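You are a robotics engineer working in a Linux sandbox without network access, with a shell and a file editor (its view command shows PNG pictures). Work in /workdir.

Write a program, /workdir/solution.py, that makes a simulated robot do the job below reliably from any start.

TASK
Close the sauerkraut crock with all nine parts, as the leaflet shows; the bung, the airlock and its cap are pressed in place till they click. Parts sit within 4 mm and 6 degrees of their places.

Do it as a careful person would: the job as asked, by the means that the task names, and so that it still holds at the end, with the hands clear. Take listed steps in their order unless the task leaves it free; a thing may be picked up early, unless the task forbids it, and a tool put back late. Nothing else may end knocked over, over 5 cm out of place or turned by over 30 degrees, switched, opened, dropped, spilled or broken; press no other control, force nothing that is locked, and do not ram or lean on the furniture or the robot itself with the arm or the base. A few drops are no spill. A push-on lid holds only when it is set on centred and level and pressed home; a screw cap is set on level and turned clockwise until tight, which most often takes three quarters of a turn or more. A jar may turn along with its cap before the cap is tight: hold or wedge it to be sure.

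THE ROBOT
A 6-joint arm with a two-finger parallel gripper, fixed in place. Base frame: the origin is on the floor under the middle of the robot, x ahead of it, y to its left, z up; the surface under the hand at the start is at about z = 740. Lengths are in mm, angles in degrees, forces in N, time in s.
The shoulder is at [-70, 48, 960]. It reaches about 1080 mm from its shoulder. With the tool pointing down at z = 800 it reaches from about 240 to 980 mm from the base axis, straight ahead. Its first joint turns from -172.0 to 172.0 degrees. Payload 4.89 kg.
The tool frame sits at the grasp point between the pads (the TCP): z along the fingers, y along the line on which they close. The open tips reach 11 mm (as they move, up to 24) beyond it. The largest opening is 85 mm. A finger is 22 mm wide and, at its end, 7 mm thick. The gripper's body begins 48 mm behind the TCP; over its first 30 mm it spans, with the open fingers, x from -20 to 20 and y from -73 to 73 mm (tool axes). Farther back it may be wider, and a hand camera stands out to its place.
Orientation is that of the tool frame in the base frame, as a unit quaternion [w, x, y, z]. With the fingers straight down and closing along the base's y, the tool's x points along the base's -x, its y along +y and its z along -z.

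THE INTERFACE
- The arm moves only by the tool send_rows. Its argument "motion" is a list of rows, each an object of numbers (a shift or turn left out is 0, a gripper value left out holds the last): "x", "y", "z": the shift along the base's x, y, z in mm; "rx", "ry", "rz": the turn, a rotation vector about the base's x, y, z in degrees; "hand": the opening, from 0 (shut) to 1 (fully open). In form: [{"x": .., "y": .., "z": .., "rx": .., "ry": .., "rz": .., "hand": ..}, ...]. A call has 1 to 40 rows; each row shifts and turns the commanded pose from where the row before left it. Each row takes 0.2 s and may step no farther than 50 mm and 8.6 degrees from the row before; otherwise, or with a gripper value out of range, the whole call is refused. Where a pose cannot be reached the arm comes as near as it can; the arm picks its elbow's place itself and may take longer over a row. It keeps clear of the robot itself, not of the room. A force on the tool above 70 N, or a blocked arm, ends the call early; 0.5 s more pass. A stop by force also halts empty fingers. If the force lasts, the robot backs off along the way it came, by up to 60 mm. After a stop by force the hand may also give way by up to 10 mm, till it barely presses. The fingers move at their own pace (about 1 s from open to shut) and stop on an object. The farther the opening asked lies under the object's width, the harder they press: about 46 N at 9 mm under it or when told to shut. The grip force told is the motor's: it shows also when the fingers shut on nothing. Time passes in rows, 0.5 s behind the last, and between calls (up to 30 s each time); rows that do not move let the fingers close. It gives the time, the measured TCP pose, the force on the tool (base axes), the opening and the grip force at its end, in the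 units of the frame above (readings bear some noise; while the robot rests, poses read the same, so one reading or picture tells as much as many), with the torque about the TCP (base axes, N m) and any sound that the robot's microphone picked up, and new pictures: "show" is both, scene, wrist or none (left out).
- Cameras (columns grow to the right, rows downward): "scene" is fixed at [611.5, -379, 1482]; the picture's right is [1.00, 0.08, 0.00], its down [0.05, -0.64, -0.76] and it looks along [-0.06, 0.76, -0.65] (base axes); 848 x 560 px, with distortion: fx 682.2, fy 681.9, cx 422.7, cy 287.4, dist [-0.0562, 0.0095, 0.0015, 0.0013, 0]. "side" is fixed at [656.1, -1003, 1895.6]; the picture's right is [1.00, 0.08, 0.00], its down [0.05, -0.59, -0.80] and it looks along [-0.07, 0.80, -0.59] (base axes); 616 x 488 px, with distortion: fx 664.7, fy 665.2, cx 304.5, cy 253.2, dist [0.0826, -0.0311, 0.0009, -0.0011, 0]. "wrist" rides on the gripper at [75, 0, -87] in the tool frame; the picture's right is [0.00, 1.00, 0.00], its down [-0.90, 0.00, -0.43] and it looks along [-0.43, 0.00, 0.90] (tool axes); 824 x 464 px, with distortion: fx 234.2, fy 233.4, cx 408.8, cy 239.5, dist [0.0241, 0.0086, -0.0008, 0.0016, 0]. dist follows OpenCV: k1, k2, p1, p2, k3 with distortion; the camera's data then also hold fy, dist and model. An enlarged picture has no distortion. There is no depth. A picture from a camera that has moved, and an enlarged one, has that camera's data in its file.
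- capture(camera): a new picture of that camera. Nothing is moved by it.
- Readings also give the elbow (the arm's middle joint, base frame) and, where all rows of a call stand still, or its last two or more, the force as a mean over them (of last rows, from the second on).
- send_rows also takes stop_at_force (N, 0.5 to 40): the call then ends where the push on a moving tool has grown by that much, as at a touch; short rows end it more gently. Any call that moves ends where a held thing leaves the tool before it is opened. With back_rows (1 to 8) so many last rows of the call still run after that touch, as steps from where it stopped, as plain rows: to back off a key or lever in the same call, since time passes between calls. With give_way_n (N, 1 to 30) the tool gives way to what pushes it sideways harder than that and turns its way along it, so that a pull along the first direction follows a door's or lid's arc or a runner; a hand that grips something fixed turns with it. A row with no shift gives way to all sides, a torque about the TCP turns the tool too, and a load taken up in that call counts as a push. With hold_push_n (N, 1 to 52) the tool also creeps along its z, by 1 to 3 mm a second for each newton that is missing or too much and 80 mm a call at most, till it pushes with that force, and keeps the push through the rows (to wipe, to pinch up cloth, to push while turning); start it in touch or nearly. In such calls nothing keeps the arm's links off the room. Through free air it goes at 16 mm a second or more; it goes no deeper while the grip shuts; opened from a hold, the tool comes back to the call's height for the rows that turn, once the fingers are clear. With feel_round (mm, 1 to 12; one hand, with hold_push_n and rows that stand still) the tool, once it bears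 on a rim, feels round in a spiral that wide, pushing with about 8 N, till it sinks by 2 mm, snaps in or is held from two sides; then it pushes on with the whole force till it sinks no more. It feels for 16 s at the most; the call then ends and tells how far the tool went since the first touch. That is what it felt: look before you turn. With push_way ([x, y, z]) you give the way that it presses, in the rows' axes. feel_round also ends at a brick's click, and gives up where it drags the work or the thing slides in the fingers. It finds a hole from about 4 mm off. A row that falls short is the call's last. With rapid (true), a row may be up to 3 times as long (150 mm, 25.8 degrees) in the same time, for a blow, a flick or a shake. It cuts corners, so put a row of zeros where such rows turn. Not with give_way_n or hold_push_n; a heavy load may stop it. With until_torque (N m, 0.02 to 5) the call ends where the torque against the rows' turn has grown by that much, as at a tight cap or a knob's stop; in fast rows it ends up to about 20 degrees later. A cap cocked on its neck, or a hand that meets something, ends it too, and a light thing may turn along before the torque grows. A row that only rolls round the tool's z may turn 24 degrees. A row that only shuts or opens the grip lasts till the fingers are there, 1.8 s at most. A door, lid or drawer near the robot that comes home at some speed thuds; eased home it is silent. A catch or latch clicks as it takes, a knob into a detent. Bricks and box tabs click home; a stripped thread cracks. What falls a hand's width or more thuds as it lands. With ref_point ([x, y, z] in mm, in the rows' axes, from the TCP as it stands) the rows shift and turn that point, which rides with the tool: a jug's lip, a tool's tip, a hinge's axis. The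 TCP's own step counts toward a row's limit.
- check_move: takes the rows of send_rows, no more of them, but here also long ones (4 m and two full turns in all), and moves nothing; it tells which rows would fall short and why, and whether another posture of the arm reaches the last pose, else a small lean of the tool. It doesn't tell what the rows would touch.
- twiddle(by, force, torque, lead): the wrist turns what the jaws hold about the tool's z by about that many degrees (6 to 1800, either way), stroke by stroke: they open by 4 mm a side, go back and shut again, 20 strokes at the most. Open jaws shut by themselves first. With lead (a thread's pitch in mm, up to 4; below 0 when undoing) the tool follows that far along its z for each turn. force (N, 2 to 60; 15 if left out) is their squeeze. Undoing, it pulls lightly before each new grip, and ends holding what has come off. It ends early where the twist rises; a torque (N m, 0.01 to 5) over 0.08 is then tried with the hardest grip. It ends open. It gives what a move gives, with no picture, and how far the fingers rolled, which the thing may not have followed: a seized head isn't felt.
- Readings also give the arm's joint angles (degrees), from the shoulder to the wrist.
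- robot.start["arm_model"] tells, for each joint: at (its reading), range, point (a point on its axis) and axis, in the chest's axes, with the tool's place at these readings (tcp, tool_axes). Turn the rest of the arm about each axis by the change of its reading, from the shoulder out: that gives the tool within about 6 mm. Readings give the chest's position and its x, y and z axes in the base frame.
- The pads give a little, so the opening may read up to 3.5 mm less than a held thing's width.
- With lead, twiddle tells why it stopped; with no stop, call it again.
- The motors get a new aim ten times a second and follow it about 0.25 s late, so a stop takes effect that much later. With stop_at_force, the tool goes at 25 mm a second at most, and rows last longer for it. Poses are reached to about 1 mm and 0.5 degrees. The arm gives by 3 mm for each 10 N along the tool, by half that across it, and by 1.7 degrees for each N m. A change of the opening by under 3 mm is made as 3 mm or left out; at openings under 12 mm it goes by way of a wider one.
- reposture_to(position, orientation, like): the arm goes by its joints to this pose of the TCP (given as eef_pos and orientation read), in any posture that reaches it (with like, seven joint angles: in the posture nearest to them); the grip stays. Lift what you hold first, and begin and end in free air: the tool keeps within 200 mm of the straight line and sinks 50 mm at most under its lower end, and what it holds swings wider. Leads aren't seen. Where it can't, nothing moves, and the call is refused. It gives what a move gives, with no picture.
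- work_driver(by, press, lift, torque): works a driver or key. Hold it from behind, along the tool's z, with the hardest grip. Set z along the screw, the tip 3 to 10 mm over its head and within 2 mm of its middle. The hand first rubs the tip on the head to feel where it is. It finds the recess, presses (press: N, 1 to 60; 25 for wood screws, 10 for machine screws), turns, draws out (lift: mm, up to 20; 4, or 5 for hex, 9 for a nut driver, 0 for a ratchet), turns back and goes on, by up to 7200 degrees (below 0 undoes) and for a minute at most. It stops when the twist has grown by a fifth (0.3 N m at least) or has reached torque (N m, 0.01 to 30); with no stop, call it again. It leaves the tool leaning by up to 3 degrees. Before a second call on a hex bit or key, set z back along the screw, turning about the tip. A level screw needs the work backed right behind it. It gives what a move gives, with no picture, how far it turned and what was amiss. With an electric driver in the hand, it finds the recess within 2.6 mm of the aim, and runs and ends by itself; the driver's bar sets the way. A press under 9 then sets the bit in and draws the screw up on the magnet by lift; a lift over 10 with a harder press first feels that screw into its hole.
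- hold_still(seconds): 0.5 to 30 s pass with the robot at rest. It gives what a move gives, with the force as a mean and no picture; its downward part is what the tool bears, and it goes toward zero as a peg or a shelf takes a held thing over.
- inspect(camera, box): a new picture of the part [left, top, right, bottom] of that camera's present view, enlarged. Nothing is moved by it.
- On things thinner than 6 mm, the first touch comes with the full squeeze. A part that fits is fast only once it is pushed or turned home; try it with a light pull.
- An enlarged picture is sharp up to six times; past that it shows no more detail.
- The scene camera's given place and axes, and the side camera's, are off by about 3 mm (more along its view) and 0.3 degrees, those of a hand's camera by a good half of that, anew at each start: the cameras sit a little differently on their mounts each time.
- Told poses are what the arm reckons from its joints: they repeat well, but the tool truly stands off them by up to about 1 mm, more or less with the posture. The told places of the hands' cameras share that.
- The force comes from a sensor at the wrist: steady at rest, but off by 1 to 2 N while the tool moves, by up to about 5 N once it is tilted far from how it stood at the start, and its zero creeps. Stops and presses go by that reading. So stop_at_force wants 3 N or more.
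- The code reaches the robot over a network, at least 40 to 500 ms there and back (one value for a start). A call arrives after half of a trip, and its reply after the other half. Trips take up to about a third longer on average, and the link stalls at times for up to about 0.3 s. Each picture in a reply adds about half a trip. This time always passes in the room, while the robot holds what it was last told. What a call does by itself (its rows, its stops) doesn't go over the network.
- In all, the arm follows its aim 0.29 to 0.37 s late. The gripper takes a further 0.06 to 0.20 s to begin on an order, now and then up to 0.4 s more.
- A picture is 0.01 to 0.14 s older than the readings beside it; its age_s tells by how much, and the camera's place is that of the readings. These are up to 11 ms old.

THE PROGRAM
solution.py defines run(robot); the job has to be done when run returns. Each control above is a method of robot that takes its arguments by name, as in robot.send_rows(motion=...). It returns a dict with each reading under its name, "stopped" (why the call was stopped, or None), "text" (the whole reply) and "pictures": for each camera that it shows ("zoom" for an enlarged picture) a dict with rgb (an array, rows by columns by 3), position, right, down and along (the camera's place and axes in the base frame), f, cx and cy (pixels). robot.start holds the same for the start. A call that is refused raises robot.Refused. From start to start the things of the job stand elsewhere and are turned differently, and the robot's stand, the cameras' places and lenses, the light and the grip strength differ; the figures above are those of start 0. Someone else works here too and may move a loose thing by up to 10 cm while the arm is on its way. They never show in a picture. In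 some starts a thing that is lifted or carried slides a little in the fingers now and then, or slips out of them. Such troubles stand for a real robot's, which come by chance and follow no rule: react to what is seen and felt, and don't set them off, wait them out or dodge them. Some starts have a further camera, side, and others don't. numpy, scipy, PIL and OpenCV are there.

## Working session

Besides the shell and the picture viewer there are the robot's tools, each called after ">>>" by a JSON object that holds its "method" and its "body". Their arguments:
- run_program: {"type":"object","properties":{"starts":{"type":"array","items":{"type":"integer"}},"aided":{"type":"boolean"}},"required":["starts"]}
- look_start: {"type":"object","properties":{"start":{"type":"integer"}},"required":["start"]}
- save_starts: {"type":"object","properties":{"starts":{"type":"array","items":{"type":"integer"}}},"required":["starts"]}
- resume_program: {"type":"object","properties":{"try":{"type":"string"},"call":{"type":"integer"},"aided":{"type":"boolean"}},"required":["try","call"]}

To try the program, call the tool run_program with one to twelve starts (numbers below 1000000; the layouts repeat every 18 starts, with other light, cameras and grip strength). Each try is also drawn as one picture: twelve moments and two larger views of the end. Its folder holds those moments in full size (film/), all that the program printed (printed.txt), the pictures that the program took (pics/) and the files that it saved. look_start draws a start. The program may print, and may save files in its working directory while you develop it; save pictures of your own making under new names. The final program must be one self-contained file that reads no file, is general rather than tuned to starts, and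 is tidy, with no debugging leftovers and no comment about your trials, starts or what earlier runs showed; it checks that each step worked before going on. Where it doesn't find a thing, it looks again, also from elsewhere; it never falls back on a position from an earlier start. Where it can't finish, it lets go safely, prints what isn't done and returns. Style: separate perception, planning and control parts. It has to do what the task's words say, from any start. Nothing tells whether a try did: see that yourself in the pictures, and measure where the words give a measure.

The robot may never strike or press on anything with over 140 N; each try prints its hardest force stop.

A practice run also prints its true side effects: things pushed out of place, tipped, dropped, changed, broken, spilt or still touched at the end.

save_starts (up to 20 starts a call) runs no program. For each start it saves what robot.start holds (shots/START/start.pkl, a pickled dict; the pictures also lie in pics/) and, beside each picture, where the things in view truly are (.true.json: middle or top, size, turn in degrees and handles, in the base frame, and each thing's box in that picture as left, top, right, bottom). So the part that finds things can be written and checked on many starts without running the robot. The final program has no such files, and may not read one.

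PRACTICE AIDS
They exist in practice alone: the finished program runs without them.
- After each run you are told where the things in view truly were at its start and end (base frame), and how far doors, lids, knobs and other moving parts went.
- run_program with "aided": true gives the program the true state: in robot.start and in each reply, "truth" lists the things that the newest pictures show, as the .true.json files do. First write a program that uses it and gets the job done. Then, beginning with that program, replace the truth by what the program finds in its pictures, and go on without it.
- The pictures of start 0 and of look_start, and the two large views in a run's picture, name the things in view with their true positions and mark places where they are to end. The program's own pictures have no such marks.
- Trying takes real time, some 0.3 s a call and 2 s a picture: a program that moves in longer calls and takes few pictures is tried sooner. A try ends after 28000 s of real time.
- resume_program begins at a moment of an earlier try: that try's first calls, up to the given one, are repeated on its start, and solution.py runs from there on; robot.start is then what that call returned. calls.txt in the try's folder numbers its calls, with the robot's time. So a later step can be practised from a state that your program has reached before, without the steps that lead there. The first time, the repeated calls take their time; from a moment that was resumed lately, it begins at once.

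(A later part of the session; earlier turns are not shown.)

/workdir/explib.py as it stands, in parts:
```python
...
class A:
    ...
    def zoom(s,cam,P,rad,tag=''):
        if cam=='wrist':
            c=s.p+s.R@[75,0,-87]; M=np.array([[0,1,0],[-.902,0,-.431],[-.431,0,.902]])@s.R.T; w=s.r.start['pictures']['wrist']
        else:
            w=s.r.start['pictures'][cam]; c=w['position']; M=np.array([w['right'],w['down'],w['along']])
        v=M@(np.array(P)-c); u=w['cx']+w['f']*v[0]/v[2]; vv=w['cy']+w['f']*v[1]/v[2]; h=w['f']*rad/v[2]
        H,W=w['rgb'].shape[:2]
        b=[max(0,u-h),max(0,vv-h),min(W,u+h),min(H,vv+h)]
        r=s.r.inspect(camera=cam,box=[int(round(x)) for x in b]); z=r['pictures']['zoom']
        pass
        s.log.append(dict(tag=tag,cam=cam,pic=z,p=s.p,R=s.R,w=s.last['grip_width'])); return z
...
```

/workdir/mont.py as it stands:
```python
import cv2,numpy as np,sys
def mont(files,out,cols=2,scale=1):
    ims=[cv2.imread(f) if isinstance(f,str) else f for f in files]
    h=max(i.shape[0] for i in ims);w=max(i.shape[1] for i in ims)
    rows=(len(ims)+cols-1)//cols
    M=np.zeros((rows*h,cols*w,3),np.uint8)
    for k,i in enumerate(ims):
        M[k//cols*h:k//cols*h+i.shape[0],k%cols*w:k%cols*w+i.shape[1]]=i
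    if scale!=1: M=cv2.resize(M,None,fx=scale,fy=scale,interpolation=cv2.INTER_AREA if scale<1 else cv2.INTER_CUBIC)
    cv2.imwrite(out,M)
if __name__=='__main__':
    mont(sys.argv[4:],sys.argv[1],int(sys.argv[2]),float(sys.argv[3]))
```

View /workdir/v/a.png

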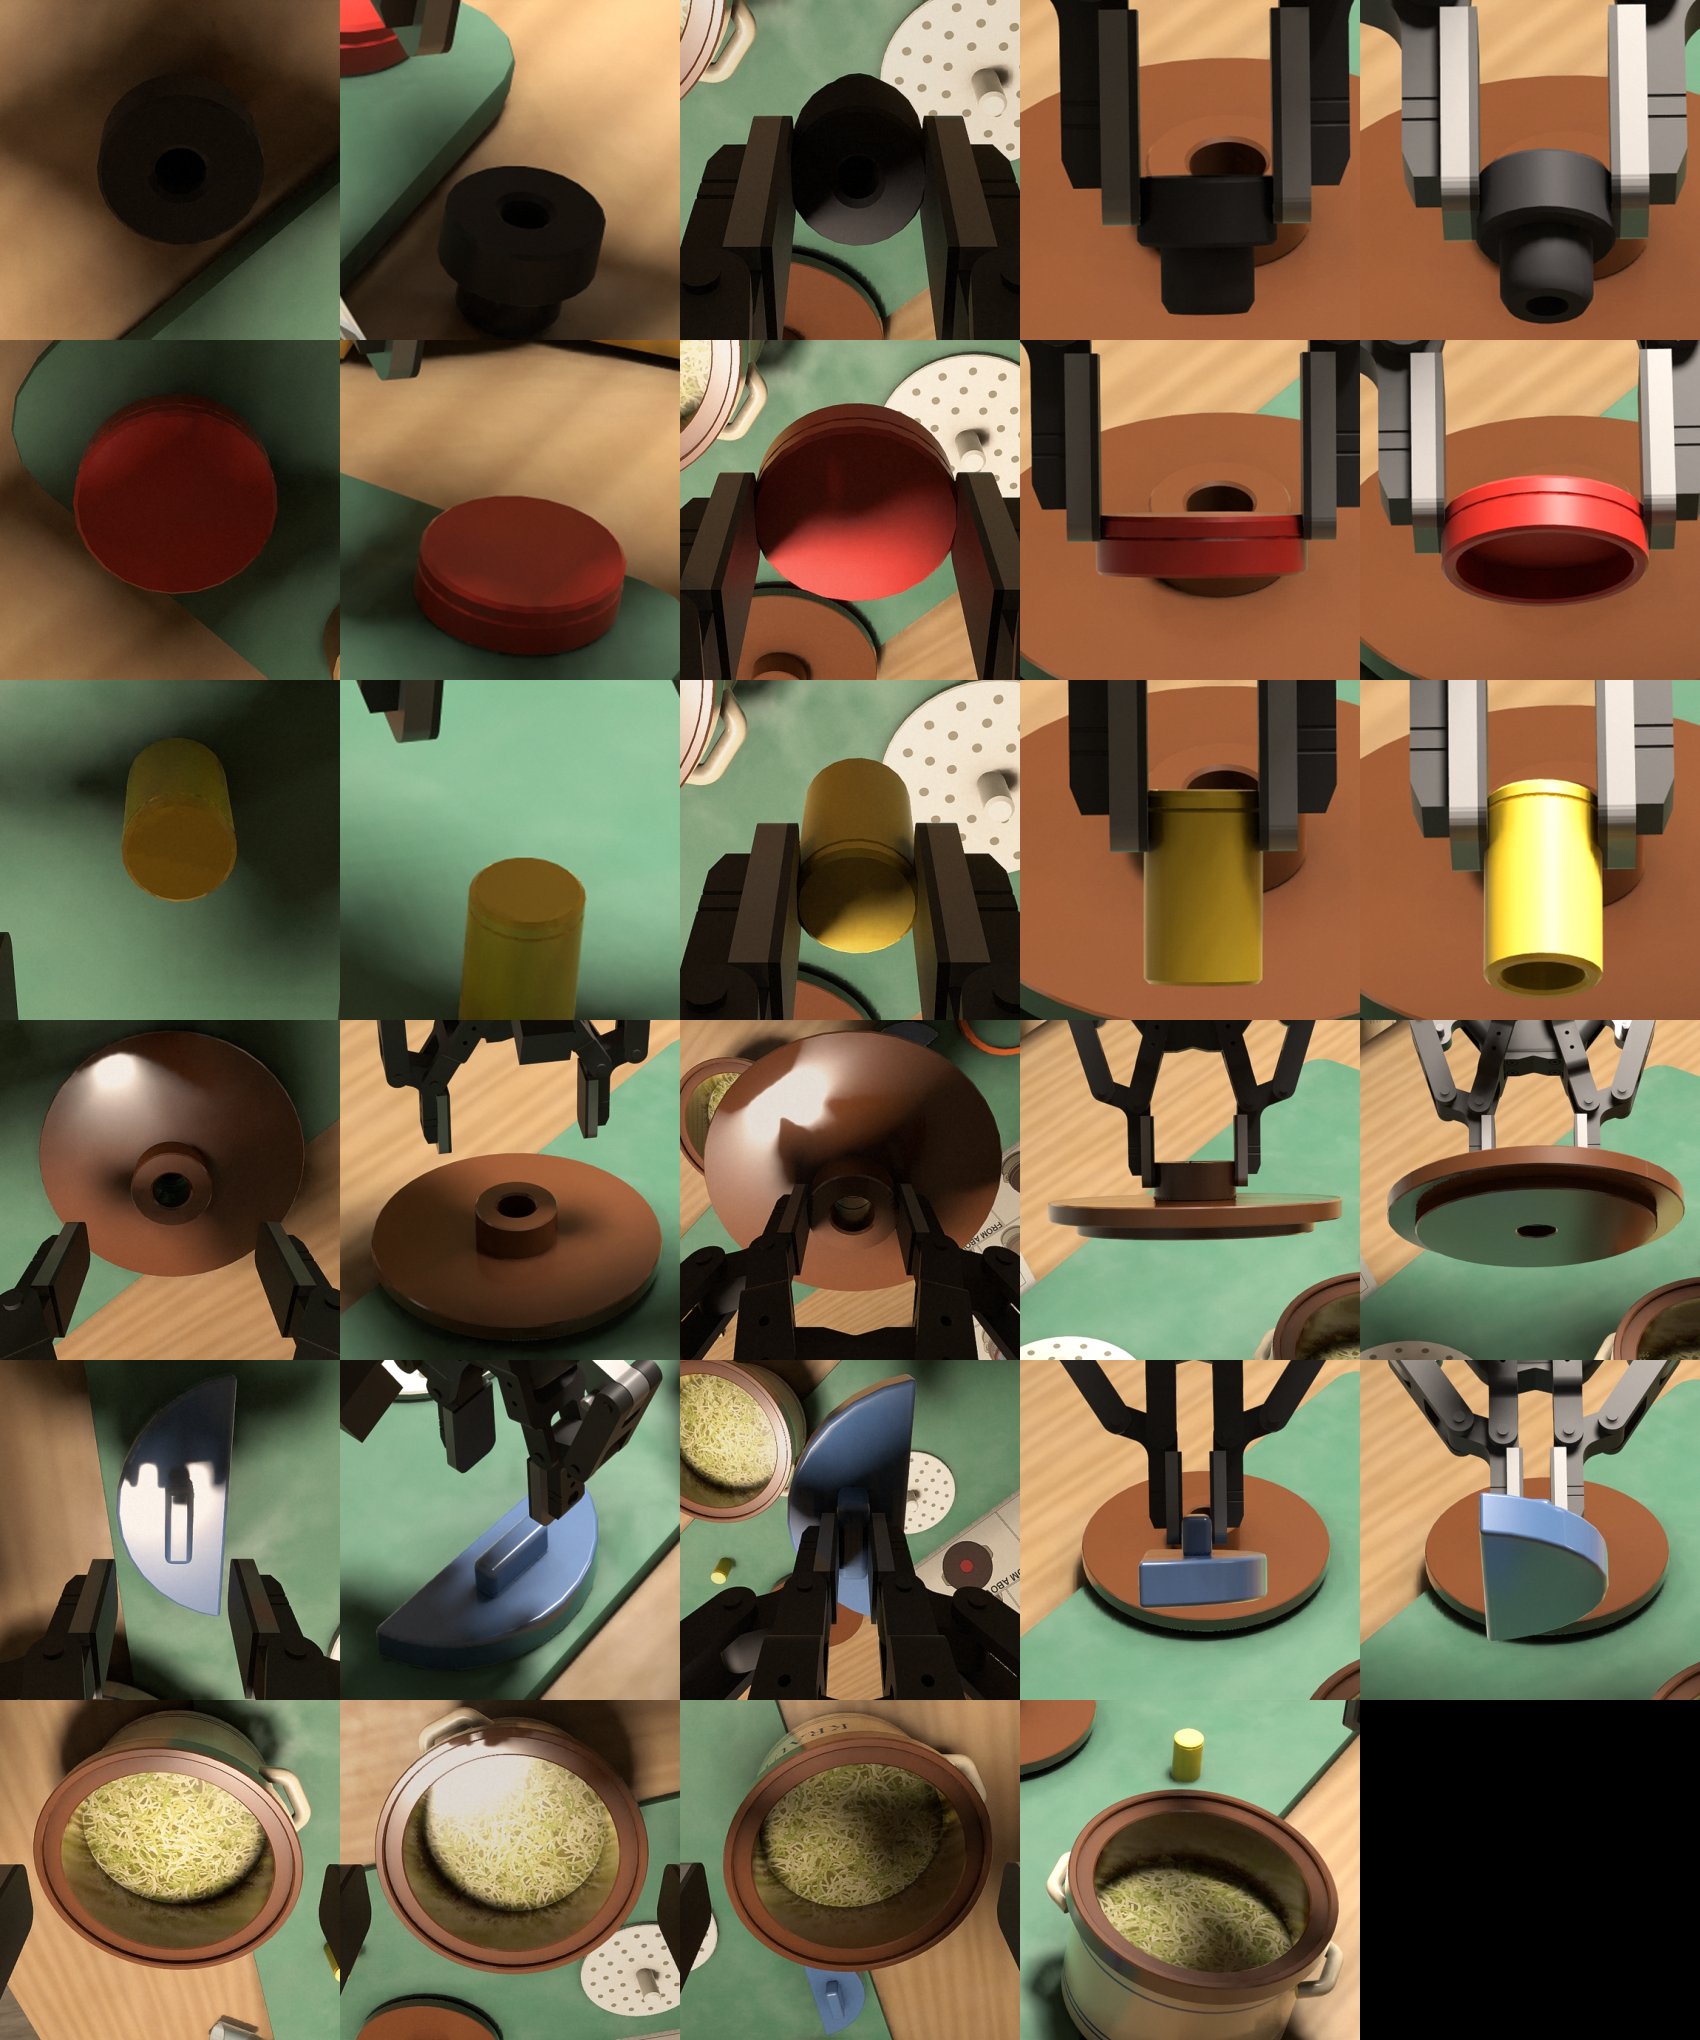

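```bash
cd /workdir
mkdir -p src; cat > src/00_head.py <<'E'
"""Close the sauerkraut crock: press plate, two weights, seal, lid, bung, airlock, float, cap.

Parts of this file: geometry and shapes, perception, planning, control, and the job itself.
Lengths are in mm, angles in degrees, forces in N.
"""
import itertools
from dataclasses import dataclass, field

import cv2
import numpy as np
from scipy import ndimage
from scipy.spatial.transform import Rotation

E
cat > src/10_geometry.py <<'E'
# ======================================================================================
# Geometry
# ======================================================================================

X, Y, Z = np.eye(3)


def unit(v):
    v = np.asarray(v, float)
    return v / np.maximum(np.linalg.norm(v, axis=-1, keepdims=True), 1e-12)


def length(v):
    return float(np.linalg.norm(v))


def turn(axis, degrees):
    return Rotation.from_rotvec(unit(axis) * np.radians(degrees)).as_matrix()


def rotvec(matrix):
    return Rotation.from_matrix(matrix).as_rotvec(degrees=True)


def angle_between(a, b):
    return float(np.degrees(np.arctan2(length(np.cross(a, b)), np.dot(a, b))))


def swing(a, b):
    """The shortest turn that takes direction a to direction b."""
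    axis = np.cross(a, b)
    if length(axis) < 1e-9:
        axis = np.cross(a, X if abs(unit(a)[0]) < 0.9 else Y)
    return turn(axis, angle_between(a, b))


def heading(degrees):
    return np.array([np.cos(np.radians(degrees)), np.sin(np.radians(degrees)), 0.0])


def bearing(v):
    return float(np.degrees(np.arctan2(v[1], v[0])))


class Pose:
    """A rigid placement: the axes R (as columns) and the origin p."""

    def __init__(self, R=None, p=(0, 0, 0)):
        self.R = np.eye(3) if R is None else np.array(R, float)
        self.p = np.array(p, float)

    def __matmul__(self, other):
        return Pose(self.R @ other.R, self.apply(other.p))

    @property
    def axis(self):
        return self.R[:, 2]

    def inverse(self):
        return Pose(self.R.T, -self.R.T @ self.p)

    def apply(self, points):
        return np.asarray(points, float) @ self.R.T + self.p

    def local(self, points):
        return (np.asarray(points, float) - self.p) @ self.R

    def shifted(self, by):
        return Pose(self.R, self.p + by)

    def turned(self, rotation, pivot):
        return Pose(rotation @ self.R, pivot + rotation @ (self.p - pivot))


def twist(values):
    """The pose for a small shift (three values, mm) and turn (three values, radians)."""
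    return Pose(Rotation.from_rotvec(values[3:]).as_matrix(), values[:3])


def along_axis(height):
    return Pose(p=(0, 0, height))


class Round:
    """A solid of revolution about its z, from a closed counter-clockwise (radius, height) outline."""

    def __init__(self, outline, pose=None, faint=(), ends=True):
        self.outline = np.array(outline, float)
        self.pose = pose or Pose()
        self.run = np.roll(self.outline, -1, axis=0) - self.outline
        self.normal = unit(np.c_[self.run[:, 1], -self.run[:, 0]])
        self.circles = [i for i, (r, _) in enumerate(self.outline) if ends and r > 0 and i not in faint]

    def edges(self, eye, step):
        """Points, tangents, outward directions and weights of the edges that face the eye."""
        eye = self.pose.local(eye)
        found = []
        for i in self.circles:
            r, z = self.outline[i]
            count = int(np.clip(2 * np.pi * r / step, 16, 120))
            a = (np.arange(count) + 0.37 * i) * 2 * np.pi / count
            radial = np.c_[np.cos(a), np.sin(a), np.zeros(count)]
            points = r * radial + z * Z
            sides = [n[0] * radial + n[1] * Z for n in (self.normal[i - 1], self.normal[i])]
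            facing = sum((np.sum((eye - points) * side, axis=1) > 0).astype(int) for side in sides)
            weight = np.array([0.0, 1.0, 0.5])[facing]
            found.append((points, np.cross(Z, radial), unit(sides[0] + sides[1]), weight))
        for (r, z), run, (nr, nz) in zip(self.outline, self.run, self.normal):
            if length(run) < 3 or nr < 0.5 or r <= 0:
                continue
            cosine = (nr * r + nz * (z - eye[2])) / max(nr * np.hypot(*eye[:2]), 1e-9)
            if abs(cosine) >= 1:
                continue
            count = int(np.clip(length(run) / step, 2, 30))
            t = ((np.arange(count) + 0.5) / count)[:, None]
            for sign in (-1, 1):
                radial = heading(bearing(eye) + sign * np.degrees(np.arccos(cosine)))
                line = run[0] * radial + run[1] * Z
                ones = np.ones((count, 1))
                found.append((r * radial + z * Z + t * line, ones * unit(line),
                              ones * (nr * radial + nz * Z), ones[:, 0]))
        return _gathered(found, self.pose)

    def hides(self, eye, points):
        """Which points lie behind or inside this solid, seen from the eye."""
        start = self.pose.local(points)
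        ray = self.pose.local(eye) - start
        (r0, z0), (dr, dz) = self.outline.T[:, None, :], self.run.T[:, None, :]
        sx, sy, sz = start.T[:, :, None]
        rx, ry, rz = ray.T[:, :, None]
        flat = np.abs(dz) < 1e-6
        with np.errstate(all="ignore"):
            t = (z0 - sz) / rz
            radius = np.hypot(sx + t * rx, sy + t * ry)
            hit = flat & (t > 0) & (t < 1) & ((radius - r0) * (radius - r0 - dr) < 0)
            slope = dr / np.where(flat, 1, dz)
            r_start, r_rate = r0 + slope * (sz - z0), slope * rz
            a = rx ** 2 + ry ** 2 - r_rate ** 2
            b = sx * rx + sy * ry - r_start * r_rate
            root = np.sqrt(b ** 2 - a * (sx ** 2 + sy ** 2 - r_start ** 2))
            for t in ((-b - root) / a, (-b + root) / a):
                z = sz + t * rz
                hit |= ~flat & (t > 0) & (t < 1) & ((z - z0) * (z - z0 - dz) < 0)
        return hit.any(axis=1)

    def distance(self, points):
        """Distance from the surface, negative inside."""
        local = self.pose.local(points)
        q = np.c_[np.hypot(local[:, 0], local[:, 1]), local[:, 2]]
        return _polygon_distance(q, self.outline, self.run, (self.outline[:, 0] > 0) | (self.run[:, 0] > 0))

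    def surface(self, step):
        """Points spread over the surface, with their outward normals."""
        points, normals = [], []
        for corner, run, (nr, nz) in zip(self.outline, self.run, self.normal):
            for t in np.arange(0, 1, 1 / np.ceil(length(run) / step)):
                r, z = corner + t * run
                if r > 0:
                    a = np.linspace(0, 2 * np.pi, int(max(12, 2 * np.pi * r / step)), endpoint=False)
                    radial = np.c_[np.cos(a), np.sin(a), 0 * a]
                    points.append(r * radial + z * Z)
                    normals.append(nr * radial + nz * Z)
        return self.pose.apply(np.vstack(points)), np.vstack(normals) @ self.pose.R.T


class Prism:
    """A convex counter-clockwise (x, y) outline, drawn out from one height to another."""

    def __init__(self, outline, bottom, top, pose=None):
        self.outline = np.array(outline, float)
        self.bottom, self.top = bottom, top
        self.pose = pose or Pose()
        self.run = np.roll(self.outline, -1, axis=0) - self.outline
        self.sides = unit(np.c_[self.run[:, 1], -self.run[:, 0], np.zeros(len(self.run))])
        self.normals = np.vstack([self.sides, Z, -Z])
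        self.levels = np.r_[np.sum(self.sides[:, :2] * self.outline, axis=1), top, -bottom]

    def edges(self, eye, step):
        eye = self.pose.local(eye)
        facing = (self.normals @ eye > self.levels).astype(int)
        count = len(self.outline)
        found = []

        def add(start, line, first, second):
            n = int(max(1, round(length(line) / step)))
            ones = np.ones((n, 1))
            crease = 0.5 if self.normals[first] @ self.normals[second] < 0.7 else 0.0
            weight = (0.0, 1.0, crease)[facing[first] + facing[second]]
            found.append((start + ((np.arange(n) + 0.5) / n)[:, None] * line, ones * unit(line),
                          ones * unit(self.normals[first] + self.normals[second]), weight * ones[:, 0]))

        for i, (corner, run) in enumerate(zip(self.outline, self.run)):
            add(np.r_[corner, self.top], np.r_[run, 0], i, count)
            add(np.r_[corner, self.bottom], np.r_[run, 0], i, count + 1)
            add(np.r_[corner, self.bottom], (self.top - self.bottom) * Z, i, (i - 1) % count)
        return _gathered(found, self.pose)

    def hides(self, eye, points):
        start = self.pose.local(points)
        gap = self.levels - start @ self.normals.T
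        rate = (self.pose.local(eye) - start) @ self.normals.T
        t = gap / np.where(np.abs(rate) < 1e-9, 1e-9, rate)
        entering = rate <= -1e-9
        return np.where(entering, t, 0).max(axis=1) < np.where(entering, 1, t).min(axis=1)

    def distance(self, points):
        local = self.pose.local(points)
        across = _polygon_distance(local[:, :2], self.outline, self.run, slice(None))
        upward = np.maximum(local[:, 2] - self.top, self.bottom - local[:, 2])
        return np.hypot(np.maximum(across, 0), np.maximum(upward, 0)) + np.minimum(np.maximum(across, upward), 0)

    def surface(self, step):
        points, normals = [], []
        middle = self.outline.mean(axis=0)
        heights = np.linspace(self.bottom, self.top, int(np.ceil((self.top - self.bottom) / step)) + 1)
        for corner, run, side in zip(self.outline, self.run, self.sides):
            for t in np.arange(0, 1, 1 / np.ceil(length(run) / step)):
                rim = corner + t * run
                points += [np.r_[rim, z] for z in heights]
                normals += [side] * len(heights)
                for s in np.arange(0, 1, 1 / np.ceil(length(rim - middle) / step))[1:]:
                    points += [np.r_[rim + s * (middle - rim), z] for z in (self.top, self.bottom)]
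                    normals += [Z, -Z]
        return self.pose.apply(points), np.array(normals) @ self.pose.R.T


def box(low, high, pose=None):
    (x0, y0, z0), (x1, y1, z1) = np.minimum(low, high), np.maximum(low, high)
    return Prism([(x0, y0), (x1, y0), (x1, y1), (x0, y1)], z0, z1, pose)


def rod(start, end, radius):
    span = np.subtract(end, start, dtype=float)
    size = length(span)
    return Round([(0, 0), (radius, 0), (radius, size), (0, size)], Pose(swing(Z, span), start), ends=False)


def _gathered(found, pose):
    if not found:
        return np.zeros((0, 3)), np.zeros((0, 3)), np.zeros((0, 3)), np.zeros(0)
    points, tangents, outward, weight = (np.concatenate(column) for column in zip(*found))
    keep = weight > 0
    return pose.apply(points[keep]), tangents[keep] @ pose.R.T, outward[keep] @ pose.R.T, weight[keep]


def _polygon_distance(points, corners, runs, bounding):
    offset = points[:, None, :] - corners
    t = np.clip(np.sum(offset * runs, axis=2) / np.sum(runs ** 2, axis=1), 0, 1)
    gap = np.linalg.norm(offset - t[:, :, None] * runs, axis=2)[:, bounding].min(axis=1)
    with np.errstate(all="ignore"):
        share = offset[:, :, 1] / runs[:, 1]
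        crossings = ((offset[:, :, 1] < 0) != (offset[:, :, 1] < runs[:, 1])) & (offset[:, :, 0] < share * runs[:, 0])
    return np.where(crossings.sum(axis=1) % 2 == 1, -gap, gap)


class Shape:
    """The solids that make up one thing, in its own frame (origin under its middle, z up)."""

    def __init__(self, solids, round_about_z=True):
        self.solids = solids
        self.is_round = round_about_z
        points = np.vstack([solid.surface(25)[0] for solid in solids])
        self.middle = (points.min(axis=0) + points.max(axis=0)) / 2
        self.radius = float(np.linalg.norm(points - self.middle, axis=1).max())
        self.height = float(points[:, 2].max())
        self._skin = None

    def edges(self, eye, step):
        points, tangents, outward, weight = (
            np.concatenate(column) for column in zip(*(solid.edges(eye, step) for solid in self.solids)))
        seen = ~self.hides(eye, points + 0.12 * outward)
        return points[seen], tangents[seen], outward[seen], weight[seen]

    def hides(self, eye, points):
        return np.any([solid.hides(eye, points) for solid in self.solids], axis=0)

    def distance(self, points):
        return np.min([solid.distance(points) for solid in self.solids], axis=0)

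    @property
    def skin(self):
        if self._skin is None:
            pieces = [solid.surface(np.clip(self.radius / 6, 4, 11)) for solid in self.solids]
            self._skin = tuple(np.vstack(column) for column in zip(*pieces))
        return self._skin


@dataclass
class Body:
    """A shape at a pose in the base frame."""
    shape: Shape
    pose: Pose

    @property
    def middle(self):
        return self.pose.apply(self.shape.middle)

    @property
    def tilt(self):
        return angle_between(self.pose.axis, Z)

    @property
    def points(self):
        return self.pose.apply(self.shape.skin[0])

    def at(self, pose):
        return Body(self.shape, pose)

    def hides(self, eye, points):
        ray = unit(points - eye)
        offset = self.middle - eye
        near = offset @ offset - (ray @ offset) ** 2 < self.shape.radius ** 2
        hidden = np.zeros(len(points), bool)
        if near.any():
            hidden[near] = self.shape.hides(self.pose.local(eye), self.pose.local(points[near]))
        return hidden

    def distance(self, points, within=60.0):
        """Distance of points from the body; exact where it is under `within`."""
        gap = np.linalg.norm(points - self.middle, axis=1) - self.shape.radius
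        near = gap < within
        if near.any():
            gap[near] = self.shape.distance(self.pose.local(points[near]))
        return gap


E
cat > src/20_shapes.py <<'E'
# ======================================================================================
# Shapes of the things
# ======================================================================================

def _crock_handles():
    corners = [(74, -24, 82), (90, -14, 82), (90, 14, 82), (74, 24, 82)]
    return [rod(np.multiply(a, (side, 1, 1)), np.multiply(b, (side, 1, 1)), 4.0)
            for side in (-1, 1) for a, b in zip(corners, corners[1:])]


def _half_moon(radius, gap):
    start = np.degrees(np.arcsin(gap / radius))
    return [radius * heading(a)[:2] for a in np.linspace(start, 180 - start, 21)]


CROCK_BODY = Round([(0, 0), (76, 0), (76, 90), (80, 90), (80, 103), (79, 104), (75.5, 104), (75.5, 100), (64, 100),
                    (64, 50), (0, 50)], faint=(1, 2, 9))
SHAPES = {
    "crock": Shape([CROCK_BODY] + _crock_handles(), round_about_z=False),
    "plate": Shape([Round([(0, 0), (61.5, 0), (61.5, 5), (8, 5), (8, 35), (7, 36), (0, 36)])]),
    "weight": Shape([Prism(_half_moon(61, 10), 0, 18), box((-20, 27, 18), (20, 39, 34))], round_about_z=False),
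    "seal": Shape([Round([(65, 0), (73.5, 0), (73.5, 11), (65, 11)])]),
    "lid": Shape([Round([(10.5, 0), (63, 0), (63, 7), (78, 7), (78, 16), (77, 17), (22, 17), (22, 36), (21, 37),
                         (12, 37), (10.5, 35.5)])]),
    "bung": Shape([Round([(4.8, 0), (8.3, 0), (10, 2), (10, 12), (15, 12), (15, 23.2), (14.2, 24), (6, 24),
                          (4.8, 22.8)])]),
    "airlock": Shape([Round([(0, 0), (4, 0), (4, 18.5), (18, 18.5), (18, 68), (15.2, 68), (15.2, 22.5), (4, 22.5),
                             (4, 55), (0, 55)])]),
    "float": Shape([Round([(7.5, 0), (10.5, 0), (10.5, 33.2), (9.7, 34), (0, 34), (0, 31), (7.5, 31)])]),
    "cap": Shape([Round([(18.5, 0), (21.5, 0), (21.5, 11.2), (20.7, 12), (0, 12), (0, 8), (18.5, 8)])]),
}


E
cat > src/30_fit.py <<'E'
# ======================================================================================
# Perception: pictures, and fitting shapes to their edges
# ======================================================================================

class View:
    """One picture without distortion, with its camera's pose (x right, y down, z along the view)."""

    def __init__(self, camera, picture, mount=None, blockers=(), slack=0.3):
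        self.camera = camera
        self.rgb = np.ascontiguousarray(picture["rgb"][:, :, :3])
        self.f, self.centre = float(picture["f"]), np.array([picture["cx"], picture["cy"]], float)
        axes = np.column_stack([picture[key] for key in ("right", "down", "along")])
        self.told = Pose(Rotation.from_matrix(axes).as_matrix(), picture["position"])
        self.pose = self.told @ (mount or Pose())
        self.blockers = list(blockers)
        self.slack = slack
        self._levels = {}

    def project(self, points):
        local = self.pose.local(points)
        depth = np.maximum(local[..., 2], 1.0)
        return self.f * local[..., :2] / depth[..., None] + self.centre, depth

    def rays(self, pixels):
        flat = (np.asarray(pixels, float) - self.centre) / self.f
        return unit(np.concatenate([flat, np.ones(flat.shape[:-1] + (1,))], axis=-1) @ self.pose.R.T)

    def on_plane(self, pixels, height):
        rays = self.rays(pixels)
        return self.pose.p + rays * ((height - self.pose.p[2]) / np.minimum(rays[..., 2:], -1e-3))

    def shows(self, points, others=(), margin=2):
        """Which points are inside the picture and not behind the robot or other things."""
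        pixels, depth = self.project(points)
        size = np.array(self.rgb.shape[1::-1])
        seen = np.all((pixels > margin) & (pixels < size - 1 - margin), axis=1) & (depth > 10)
        for body in (*self.blockers, *others):
            if seen.any():
                seen[seen] = ~body.hides(self.pose.p, points[seen])
        return seen

    def shade(self, blur):
        """Blurred logarithm of the colours, in which an edge is as strong in shadow as in light."""
        level = int(np.clip(round(2 * np.log2(max(blur, 0.7))), -1, 6))
        if level not in self._levels:
            smooth = cv2.GaussianBlur(self.rgb.astype(np.float32), (0, 0), 2 ** (level / 2))
            self._levels[level] = np.log(smooth + 18)
        return self._levels[level], 2 ** (level / 2)


@dataclass
class Edges:
    """Points on a shape's edges in one view, and where the picture has edges beside each of them."""
    points: np.ndarray
    across: np.ndarray      # a shift d of a point moves it by d @ across (mm) across its edge
    weight: np.ndarray
    offsets: np.ndarray     # the picture's edges, in mm across
    strength: np.ndarray    # 0 to 1


EDGE_CHOICES = 5
CLEAR_EDGE = 0.09


def find_edges(view, body, others, reach, grain):
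    """Search `reach` mm to both sides of the body's visible edges, resolving details of `grain` mm."""
    step = max(body.shape.radius / 22, 1.4 * grain)
    points, tangents, _, weight = body.shape.edges(body.pose.local(view.pose.p), step)
    points, tangents = body.pose.apply(points), tangents @ body.pose.R.T
    seen = view.shows(points, others)
    points, tangents, weight = points[seen], tangents[seen], weight[seen]
    if len(points) < 8:
        return None
    pixels, depth = view.project(points)
    way = view.project(points + 0.5 * tangents)[0] - pixels
    scale = view.f / depth
    weight = weight * np.clip(np.linalg.norm(way, axis=1) / (0.5 * scale), 0.05, 1)
    way = unit(way)
    normal = np.c_[-way[:, 1], way[:, 0]]
    across = np.c_[normal, -np.sum(normal * (pixels - view.centre), axis=1) / view.f] @ view.pose.R.T

    shade, blur = view.shade(0.5 * grain * np.median(scale))
    pitch = max(0.7 * blur, 0.6)
    half = int(np.ceil(reach * np.median(scale) / pitch)) + 4
    line = pixels[:, None, :] + (np.arange(-half, half + 1) * pitch)[None, :, None] * normal[:, None, :]
    taps = []
    for side in (-2.2, 0, 2.2):
        at = (line + side * blur * way[:, None, :]).astype(np.float32)
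        taps.append(cv2.remap(shade, at[..., 0], at[..., 1], cv2.INTER_LINEAR, borderMode=cv2.BORDER_REPLICATE))
    profile = sum(taps) / 3
    slope = np.linalg.norm(profile[:, 2:] - profile[:, :-2], axis=2)
    sideways = np.linalg.norm(taps[2] - taps[0], axis=2)[:, 1:-1] * pitch / (2.2 * blur)
    before, here, after = slope[:, :-2], slope[:, 1:-1], slope[:, 2:]
    floor = ndimage.minimum_filter1d(slope, 9, axis=1)[:, 1:-1]
    rise = np.maximum(here - floor - 1.2 * sideways[:, 1:-1], 0) * 1.8
    strength = np.where((here > before) & (here >= after), rise ** 2 / (rise ** 2 + CLEAR_EDGE ** 2), 0)
    place = np.arange(-half + 2, half - 1) + 0.5 * (after - before) / np.maximum(2 * here - before - after, 1e-6)
    offsets = np.where(strength > 0, place, 0) * pitch / scale[:, None]
    best = np.argsort(-strength * (1 - 0.3 * np.abs(offsets) / reach), axis=1)[:, :EDGE_CHOICES]
    return Edges(points, across, weight, np.take_along_axis(offsets, best, 1), np.take_along_axis(strength, best, 1))


def twist_rates(edges, frame):
    """How the edge points move across their edges for a twist given in a frame."""
    return np.c_[edges.across @ frame.R, np.cross(edges.points - frame.p, edges.across) @ frame.R]


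def align(edges, rates, centre, grain, starts, rounds=8):
    """Find the values that bring most points onto edges. The values are in units of their prior spread."""
    offsets = np.vstack([e.offsets for e in edges]).astype(np.float32)
    strength = np.vstack([e.strength for e in edges]).astype(np.float32)
    weight = np.concatenate([e.weight / max(e.weight.sum(), 40) for e in edges]) * 60
    values = np.array(starts, float)
    for width in np.geomspace(2.2 * grain, 0.7 * grain, rounds) if len(values) > 1 else [0.7 * grain] * rounds:
        miss = offsets - (values @ rates.T).astype(np.float32)[:, :, None]
        pull = strength * np.exp(-0.5 * (miss / np.float32(width)) ** 2)
        best = pull.argmax(axis=2)[:, :, None]
        pull, miss = (np.take_along_axis(a, best, 2)[:, :, 0] for a in (pull, miss))
        force = weight * pull / width ** 2
        stiffness = (rates.T * force[:, None, :]) @ rates + np.eye(rates.shape[1])
        push = (force * miss) @ rates - (values - centre)
        merit = pull @ weight - 0.5 * np.sum((values - centre) ** 2, axis=1)
        values = values + np.linalg.solve(stiffness, push[:, :, None])[:, :, 0]
    return values[merit.argmax()]


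def agreement(edges, shift, grain):
    """The share of the edge points that have an edge of the picture at them."""
    miss = edges.offsets - np.reshape(shift, (-1, 1))
    pull = (edges.strength * np.exp(-0.5 * (miss / grain) ** 2)).max(axis=1)
    return float(pull @ edges.weight / edges.weight.sum())


@dataclass
class Fit:
    body: Body
    score: float = 0.0
    scores: dict = field(default_factory=dict)


COARSE = ((9.0, 1.6, 40), (4.0, 0.8, 24))
FINE = ((3.0, 0.5, 24), (1.5, 0.25, 12))


def fit_body(views, body, shift=3.0, tilt=4.0, spin=0.0, stages=FINE, others=(), axes=None):
    """Move a body till its edges lie on those in the views.

    shift, tilt and spin tell how far off it may be, along and about `axes` (by default its own).
    """
    random = np.random.default_rng(0)
    spread = np.r_[np.broadcast_to(shift, 3), np.radians(np.r_[np.broadcast_to(tilt, 2), spin])]
    frame = Pose(body.pose.R if axes is None else axes, body.middle)
    total = np.zeros(6)
    moved, scores = body, {}
    for reach, grain, tries in stages:
        found = [(view, find_edges(view, moved, others, reach + 2 * view.slack, grain)) for view in views]
        found = [(view, edges) for view, edges in found if edges is not None]
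        if not found:
            return Fit(body)
        blocks = []
        for i, (view, edges) in enumerate(found):
            slack = np.zeros((len(edges.points), 2 * len(found)))
            slack[:, 2 * i:2 * i + 2] = edges.across @ view.pose.R[:, :2] * view.slack
            blocks.append(np.c_[twist_rates(edges, Pose(frame.R, moved.middle)) * spread, slack])
        rates = np.vstack(blocks)
        scatter = np.minimum(1, 0.25 * reach / np.maximum(np.sqrt(np.mean(rates ** 2, axis=0)), 1e-9))
        starts = random.normal(size=(tries, rates.shape[1])) * scatter
        starts[0] = 0
        centre = np.r_[-total, np.zeros(2 * len(found))]
        values = align([edges for _, edges in found], rates, centre, grain, starts)
        total = total + values[:6]
        moved = body.at(frame @ twist(total * spread) @ frame.inverse() @ body.pose)
        scores = {view: (agreement(edges, block @ values, grain), edges.weight.sum())
                  for (view, edges), block in zip(found, blocks)}
    amounts = {view: min(amount, 60) for view, (_, amount) in scores.items()}
    score = sum(scores[view][0] * amount for view, amount in amounts.items()) / max(sum(amounts.values()), 20)
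    return Fit(moved, score, {view: value for view, (value, _) in scores.items()})


E
cat > dev.py <<'E'
import glob,pickle,json,time,sys
for f in sorted(glob.glob('/workdir/src/*.py')):
    exec(compile(open(f).read(),f,'exec'))
from mont import mont
np.set_printoptions(precision=2,suppress=True,linewidth=160)
def draw(view,bodies,others=(),size=500,crop=True,col=(0,255,255),gain=True):
    im=view.rgb[:,:,::-1].astype(np.float32)
    if gain: im=255*(im/255)**0.7
    im=im.astype(np.uint8).copy()
    b=bodies[0]; c,d=view.project(b.middle); h=1.2*b.shape.radius*view.f/d*np.linalg.norm(b.middle-view.pose.p)/d if crop else None
    if crop:
        s=size/(2*h); M=np.array([[s,0,size/2-s*c[0]],[0,s,size/2-s*c[1]]]); im=cv2.warpAffine(im,M,(size,size),flags=cv2.INTER_LINEAR)
    else: M=np.eye(3)[:2]
    for b in bodies:
        P,_,_,w=b.shape.edges(b.pose.local(view.pose.p),b.shape.radius/14); P=b.pose.apply(P)
        ok=view.shows(P,[o for o in others if o is not b]); px=view.project(P)[0]@M[:,:2].T+M[:,2]
        for p,ww in zip(px[ok],w[ok]): cv2.circle(im,(int(p[0]*16),int(p[1]*16)),14,col if ww>.7 else (255,0,255),-1,cv2.LINE_AA,4)
    return im
E
cat > geo.py <<'E'
from dev import *
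logs={k:pickle.load(open(f'runs/{k}/log.pkl','rb')) for k in ['003_start15','004_start15','005_start4']}
def V(k,i): l=logs[k][i]; v=View(l['cam'],l['pic'],slack=1.0 if l['cam']=='wrist' else 4); v.tool=Pose(l['R'],l['p']); return v
def at(n,c,ax=Z,yaw=0): s=SHAPES[n]; R=swing(Z,ax)@turn(Z,yaw); return Body(s,Pose(R,np.array(c)-R@s.middle))
A,B,C=logs
def held(n,k,i,top): v=V(k,i); s=SHAPES[n]; return v,Body(s,v.tool@Pose(turn(X,180),(0,0,top+s.height)))
sets={
'airlock':[(V(A,i),at('airlock',(831,308,786))) for i in (0,1,2)]+[held('airlock',B,i,10) for i in (9,10,11,12)],
'bung':[(V(A,i),at('bung',(669,414,764))) for i in (9,10,11)]+[(V(C,i),at('bung',(706,33,752))) for i in (0,1)],
'cap':[(V(C,i),at('cap',(791,44,758))) for i in (5,6)]+[held('cap',C,i,18) for i in (7,8,9)],
'float':[(V(C,i),at('float',(672,214,769))) for i in (10,11)]+[held('float',C,i,14) for i in (12,13,14)]+[(V(A,i),at('float',(648,303,751),heading(-142))) for i in (6,7,8)],
'lid':[(V(C,i),at('lid',(761,342,770))) for i in (15,16)]+[held('lid',C,i,9) for i in (17,18,19)]+[(V(A,i),at('lid',(820,532,770))) for i in (12,13,14)],
'crock':[(V(A,i),at('crock',(559,629,804),Z,-45)) for i in (15,16,17)]+[(V(C,i),at('crock',(459,271,800),unit([-.085,-.085,1]),58)) for i in (25,26,27,28)],
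'plate':[(V(A,i),at('plate',(479,805,770))) for i in (21,22,23)]+[held('plate',B,i,10) for i in (17,18)],
'seal':[(V(A,i),at('seal',(308,817,757.5))) for i in (24,25,26)],
'weight':[(V(C,i),at('weight',(375,450,769),Z,131)) for i in (20,21)]+[(V(A,i),at('weight',(382,565,764),unit([-.12,-.12,1]),-167)) for i in (18,19,20)],
}
def fitall(n):
    out=[]
    for v,b in sets[n]:
        v.slack=0.0
        t=time.time(); f=fit_body([v],b,shift=4,tilt=2.5,spin=0 if b.shape.is_round else 3,stages=COARSE+FINE)
        print(n,v.camera,round(f.score,2),f.body.middle-b.middle,round(angle_between(f.body.pose.axis,b.pose.axis),1),round(time.time()-t,2))
        out.append((v,f.body))
    return out
if __name__=='__main__':
    ims=[]
    for n in sys.argv[1:]:
        ims+=[draw(v,[b],size=420) for v,b in fitall(n)]
    mont(ims,'v/a.png',4)
E
python3 geo.py airlock bung cap
```

```text
airlock wrist 0.72 [-0.89  0.13  1.27] 1.0 0.11
airlock wrist 0.73 [ 0.57 -0.1   1.39] 1.0 0.09
airlock scene 0.54 [3.2  0.61 3.11] 4.1 0.12
airlock scene 0.55 [3.07 1.03 0.03] 1.6 0.1
airlock scene 0.54 [ 4.9   1.38 -2.27] 1.4 0.1
airlock scene 0.51 [ 4.64  0.77 -0.9 ] 5.3 0.1
airlock wrist 0.64 [ 1.26 -0.41 -0.06] 3.1 0.08
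bung wrist 0.72 [-0.53  0.98  0.78] 0.3 0.09
bung wrist 0.87 [0.39 0.76 0.72] 0.3 0.11
bung scene 0.67 [ 4.33  1.16 -1.24] 0.4 0.14
bung wrist 0.69 [ 2.34  1.61 -3.17] 0.5 0.09
bung scene 0.59 [-2.45 -4.09 -7.95] 1.4 0.14
cap wrist 0.77 [ 1.4   1.16 -3.11] 0.2 0.08
cap scene 0.69 [-5.44 -3.34 -6.41] 0.6 0.13
cap wrist 0.82 [ 2.65  0.98 -2.27] 0.3 0.09
cap scene 0.7 [-3.1  -2.67 -3.92] 0.4 0.13
cap scene 0.65 [-0.58 -2.52 -5.3 ] 1.4 0.13
```

View /workdir/v/a.png

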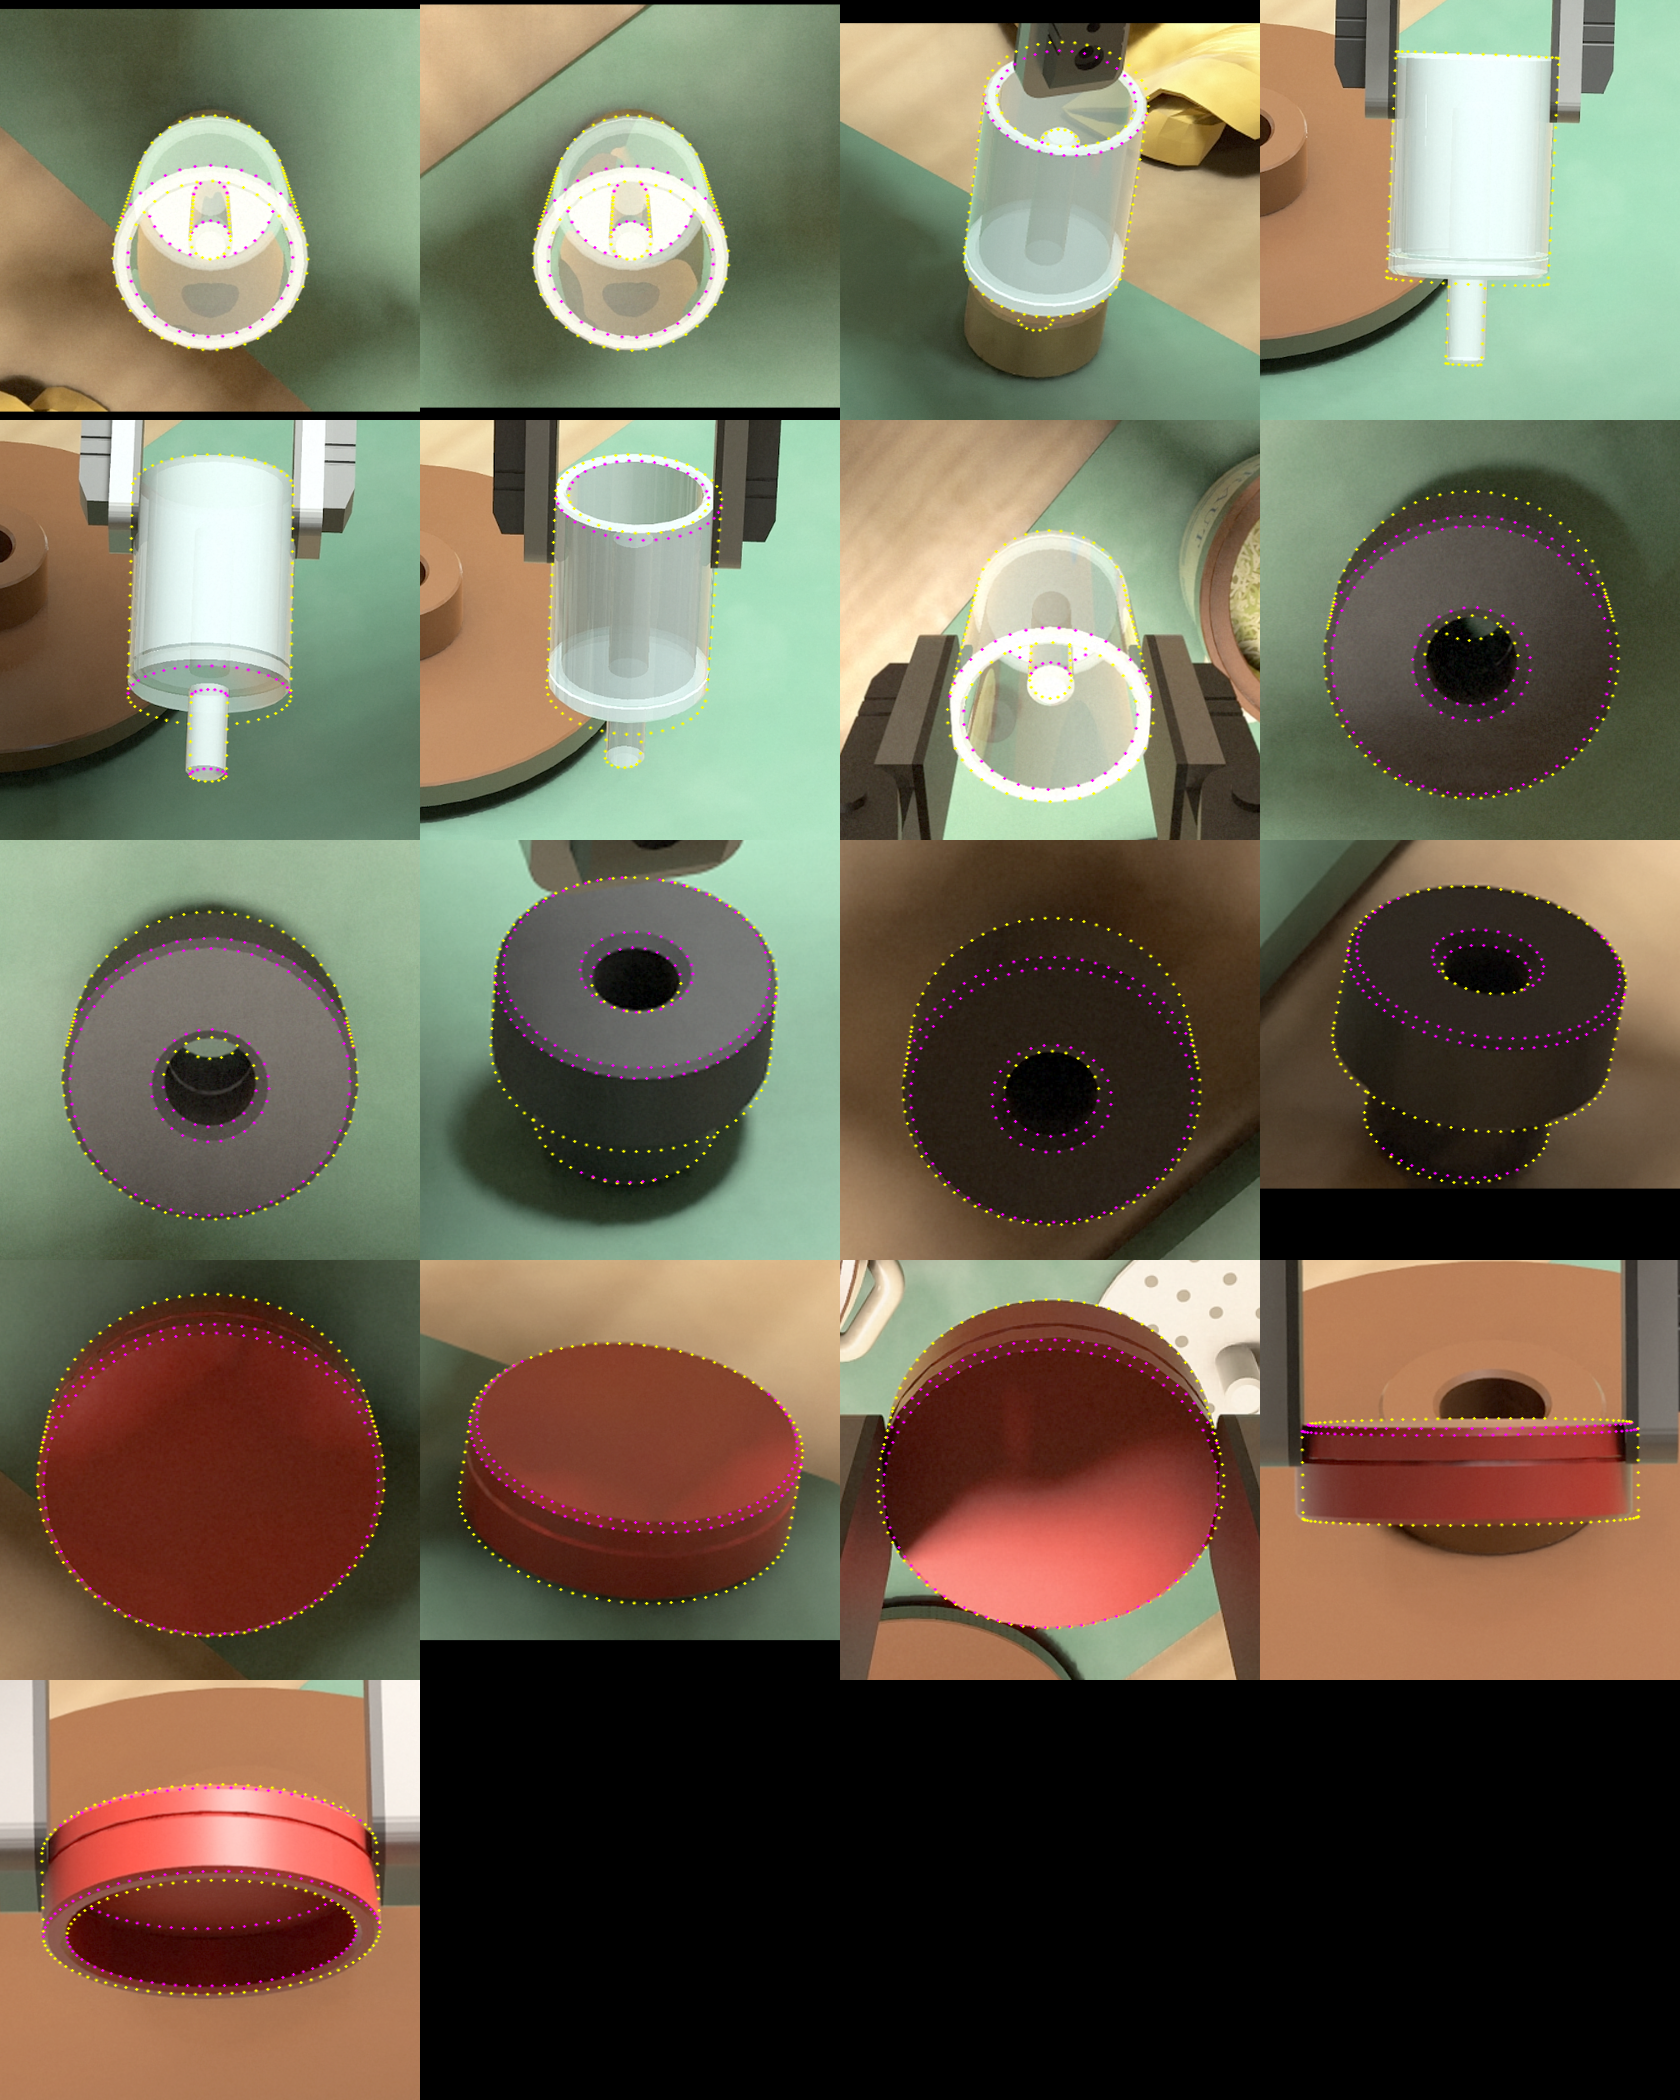

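```bash
cd /workdir; cat > geo2.py <<'E'
from geo import *
def side(v,b,w,h0,h1,s):
    ax=b.pose.axis; e=unit(np.cross(ax,v.pose.p-b.middle))
    xs=np.arange(-w,w,1/s); zs=np.arange(h1,h0,-1/s)
    P=b.pose.p+xs[None,:,None]*e+zs[:,None,None]*ax
    px=v.project(P)[0].astype(np.float32)
    im=cv2.remap(v.rgb[:,:,::-1],px[...,0],px[...,1],cv2.INTER_CUBIC); im=(255*(im/255.)**.6).astype(np.uint8)
    g=5
    for x in range(-int(w)//g*g,int(w)+1,g):
        u=int((x+w)*s); 
        for z in range(0,int(h1),g): cv2.drawMarker(im,(u,int((h1-z)*s)),(255,255,0),cv2.MARKER_CROSS,5)
        if x%10==0: cv2.putText(im,str(x),(u-8,im.shape[0]-3),0,.4,(0,0,0))
    for z in range(0,int(h1),g): cv2.putText(im,str(z),(0,int((h1-z)*s)+4),0,.4,(0,0,0))
    return im
def f1(v,b): v.slack=0; return v,fit_body([v],b,shift=4,tilt=1.5,spin=0,stages=COARSE+FINE).body
ims=[side(*f1(*sets['airlock'][3]),24,-4,72,10),side(*f1(*sets['float'][3]),15,-3,38,16),side(*f1(*held('bung',C,3,16)),18,-3,27,16)]
mont(ims,'v/a.png',3)
a=cv2.imread('v/a.png')
ims=[side(*f1(*sets['lid'][3]),84,-4,42,9),side(*f1(*sets['plate'][3]),84,-4,42,9)]
mont(ims,'v/b.png',1)
b=cv2.imread('v/b.png'); w=max(a.shape[1],b.shape[1]); cv2.imwrite('v/a.png',np.vstack([np.pad(i,((0,0),(0,w-i.shape[1]),(0,0))) for i in (a,b)]))
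E
python3 geo2.py
```

```text
(no output)
```

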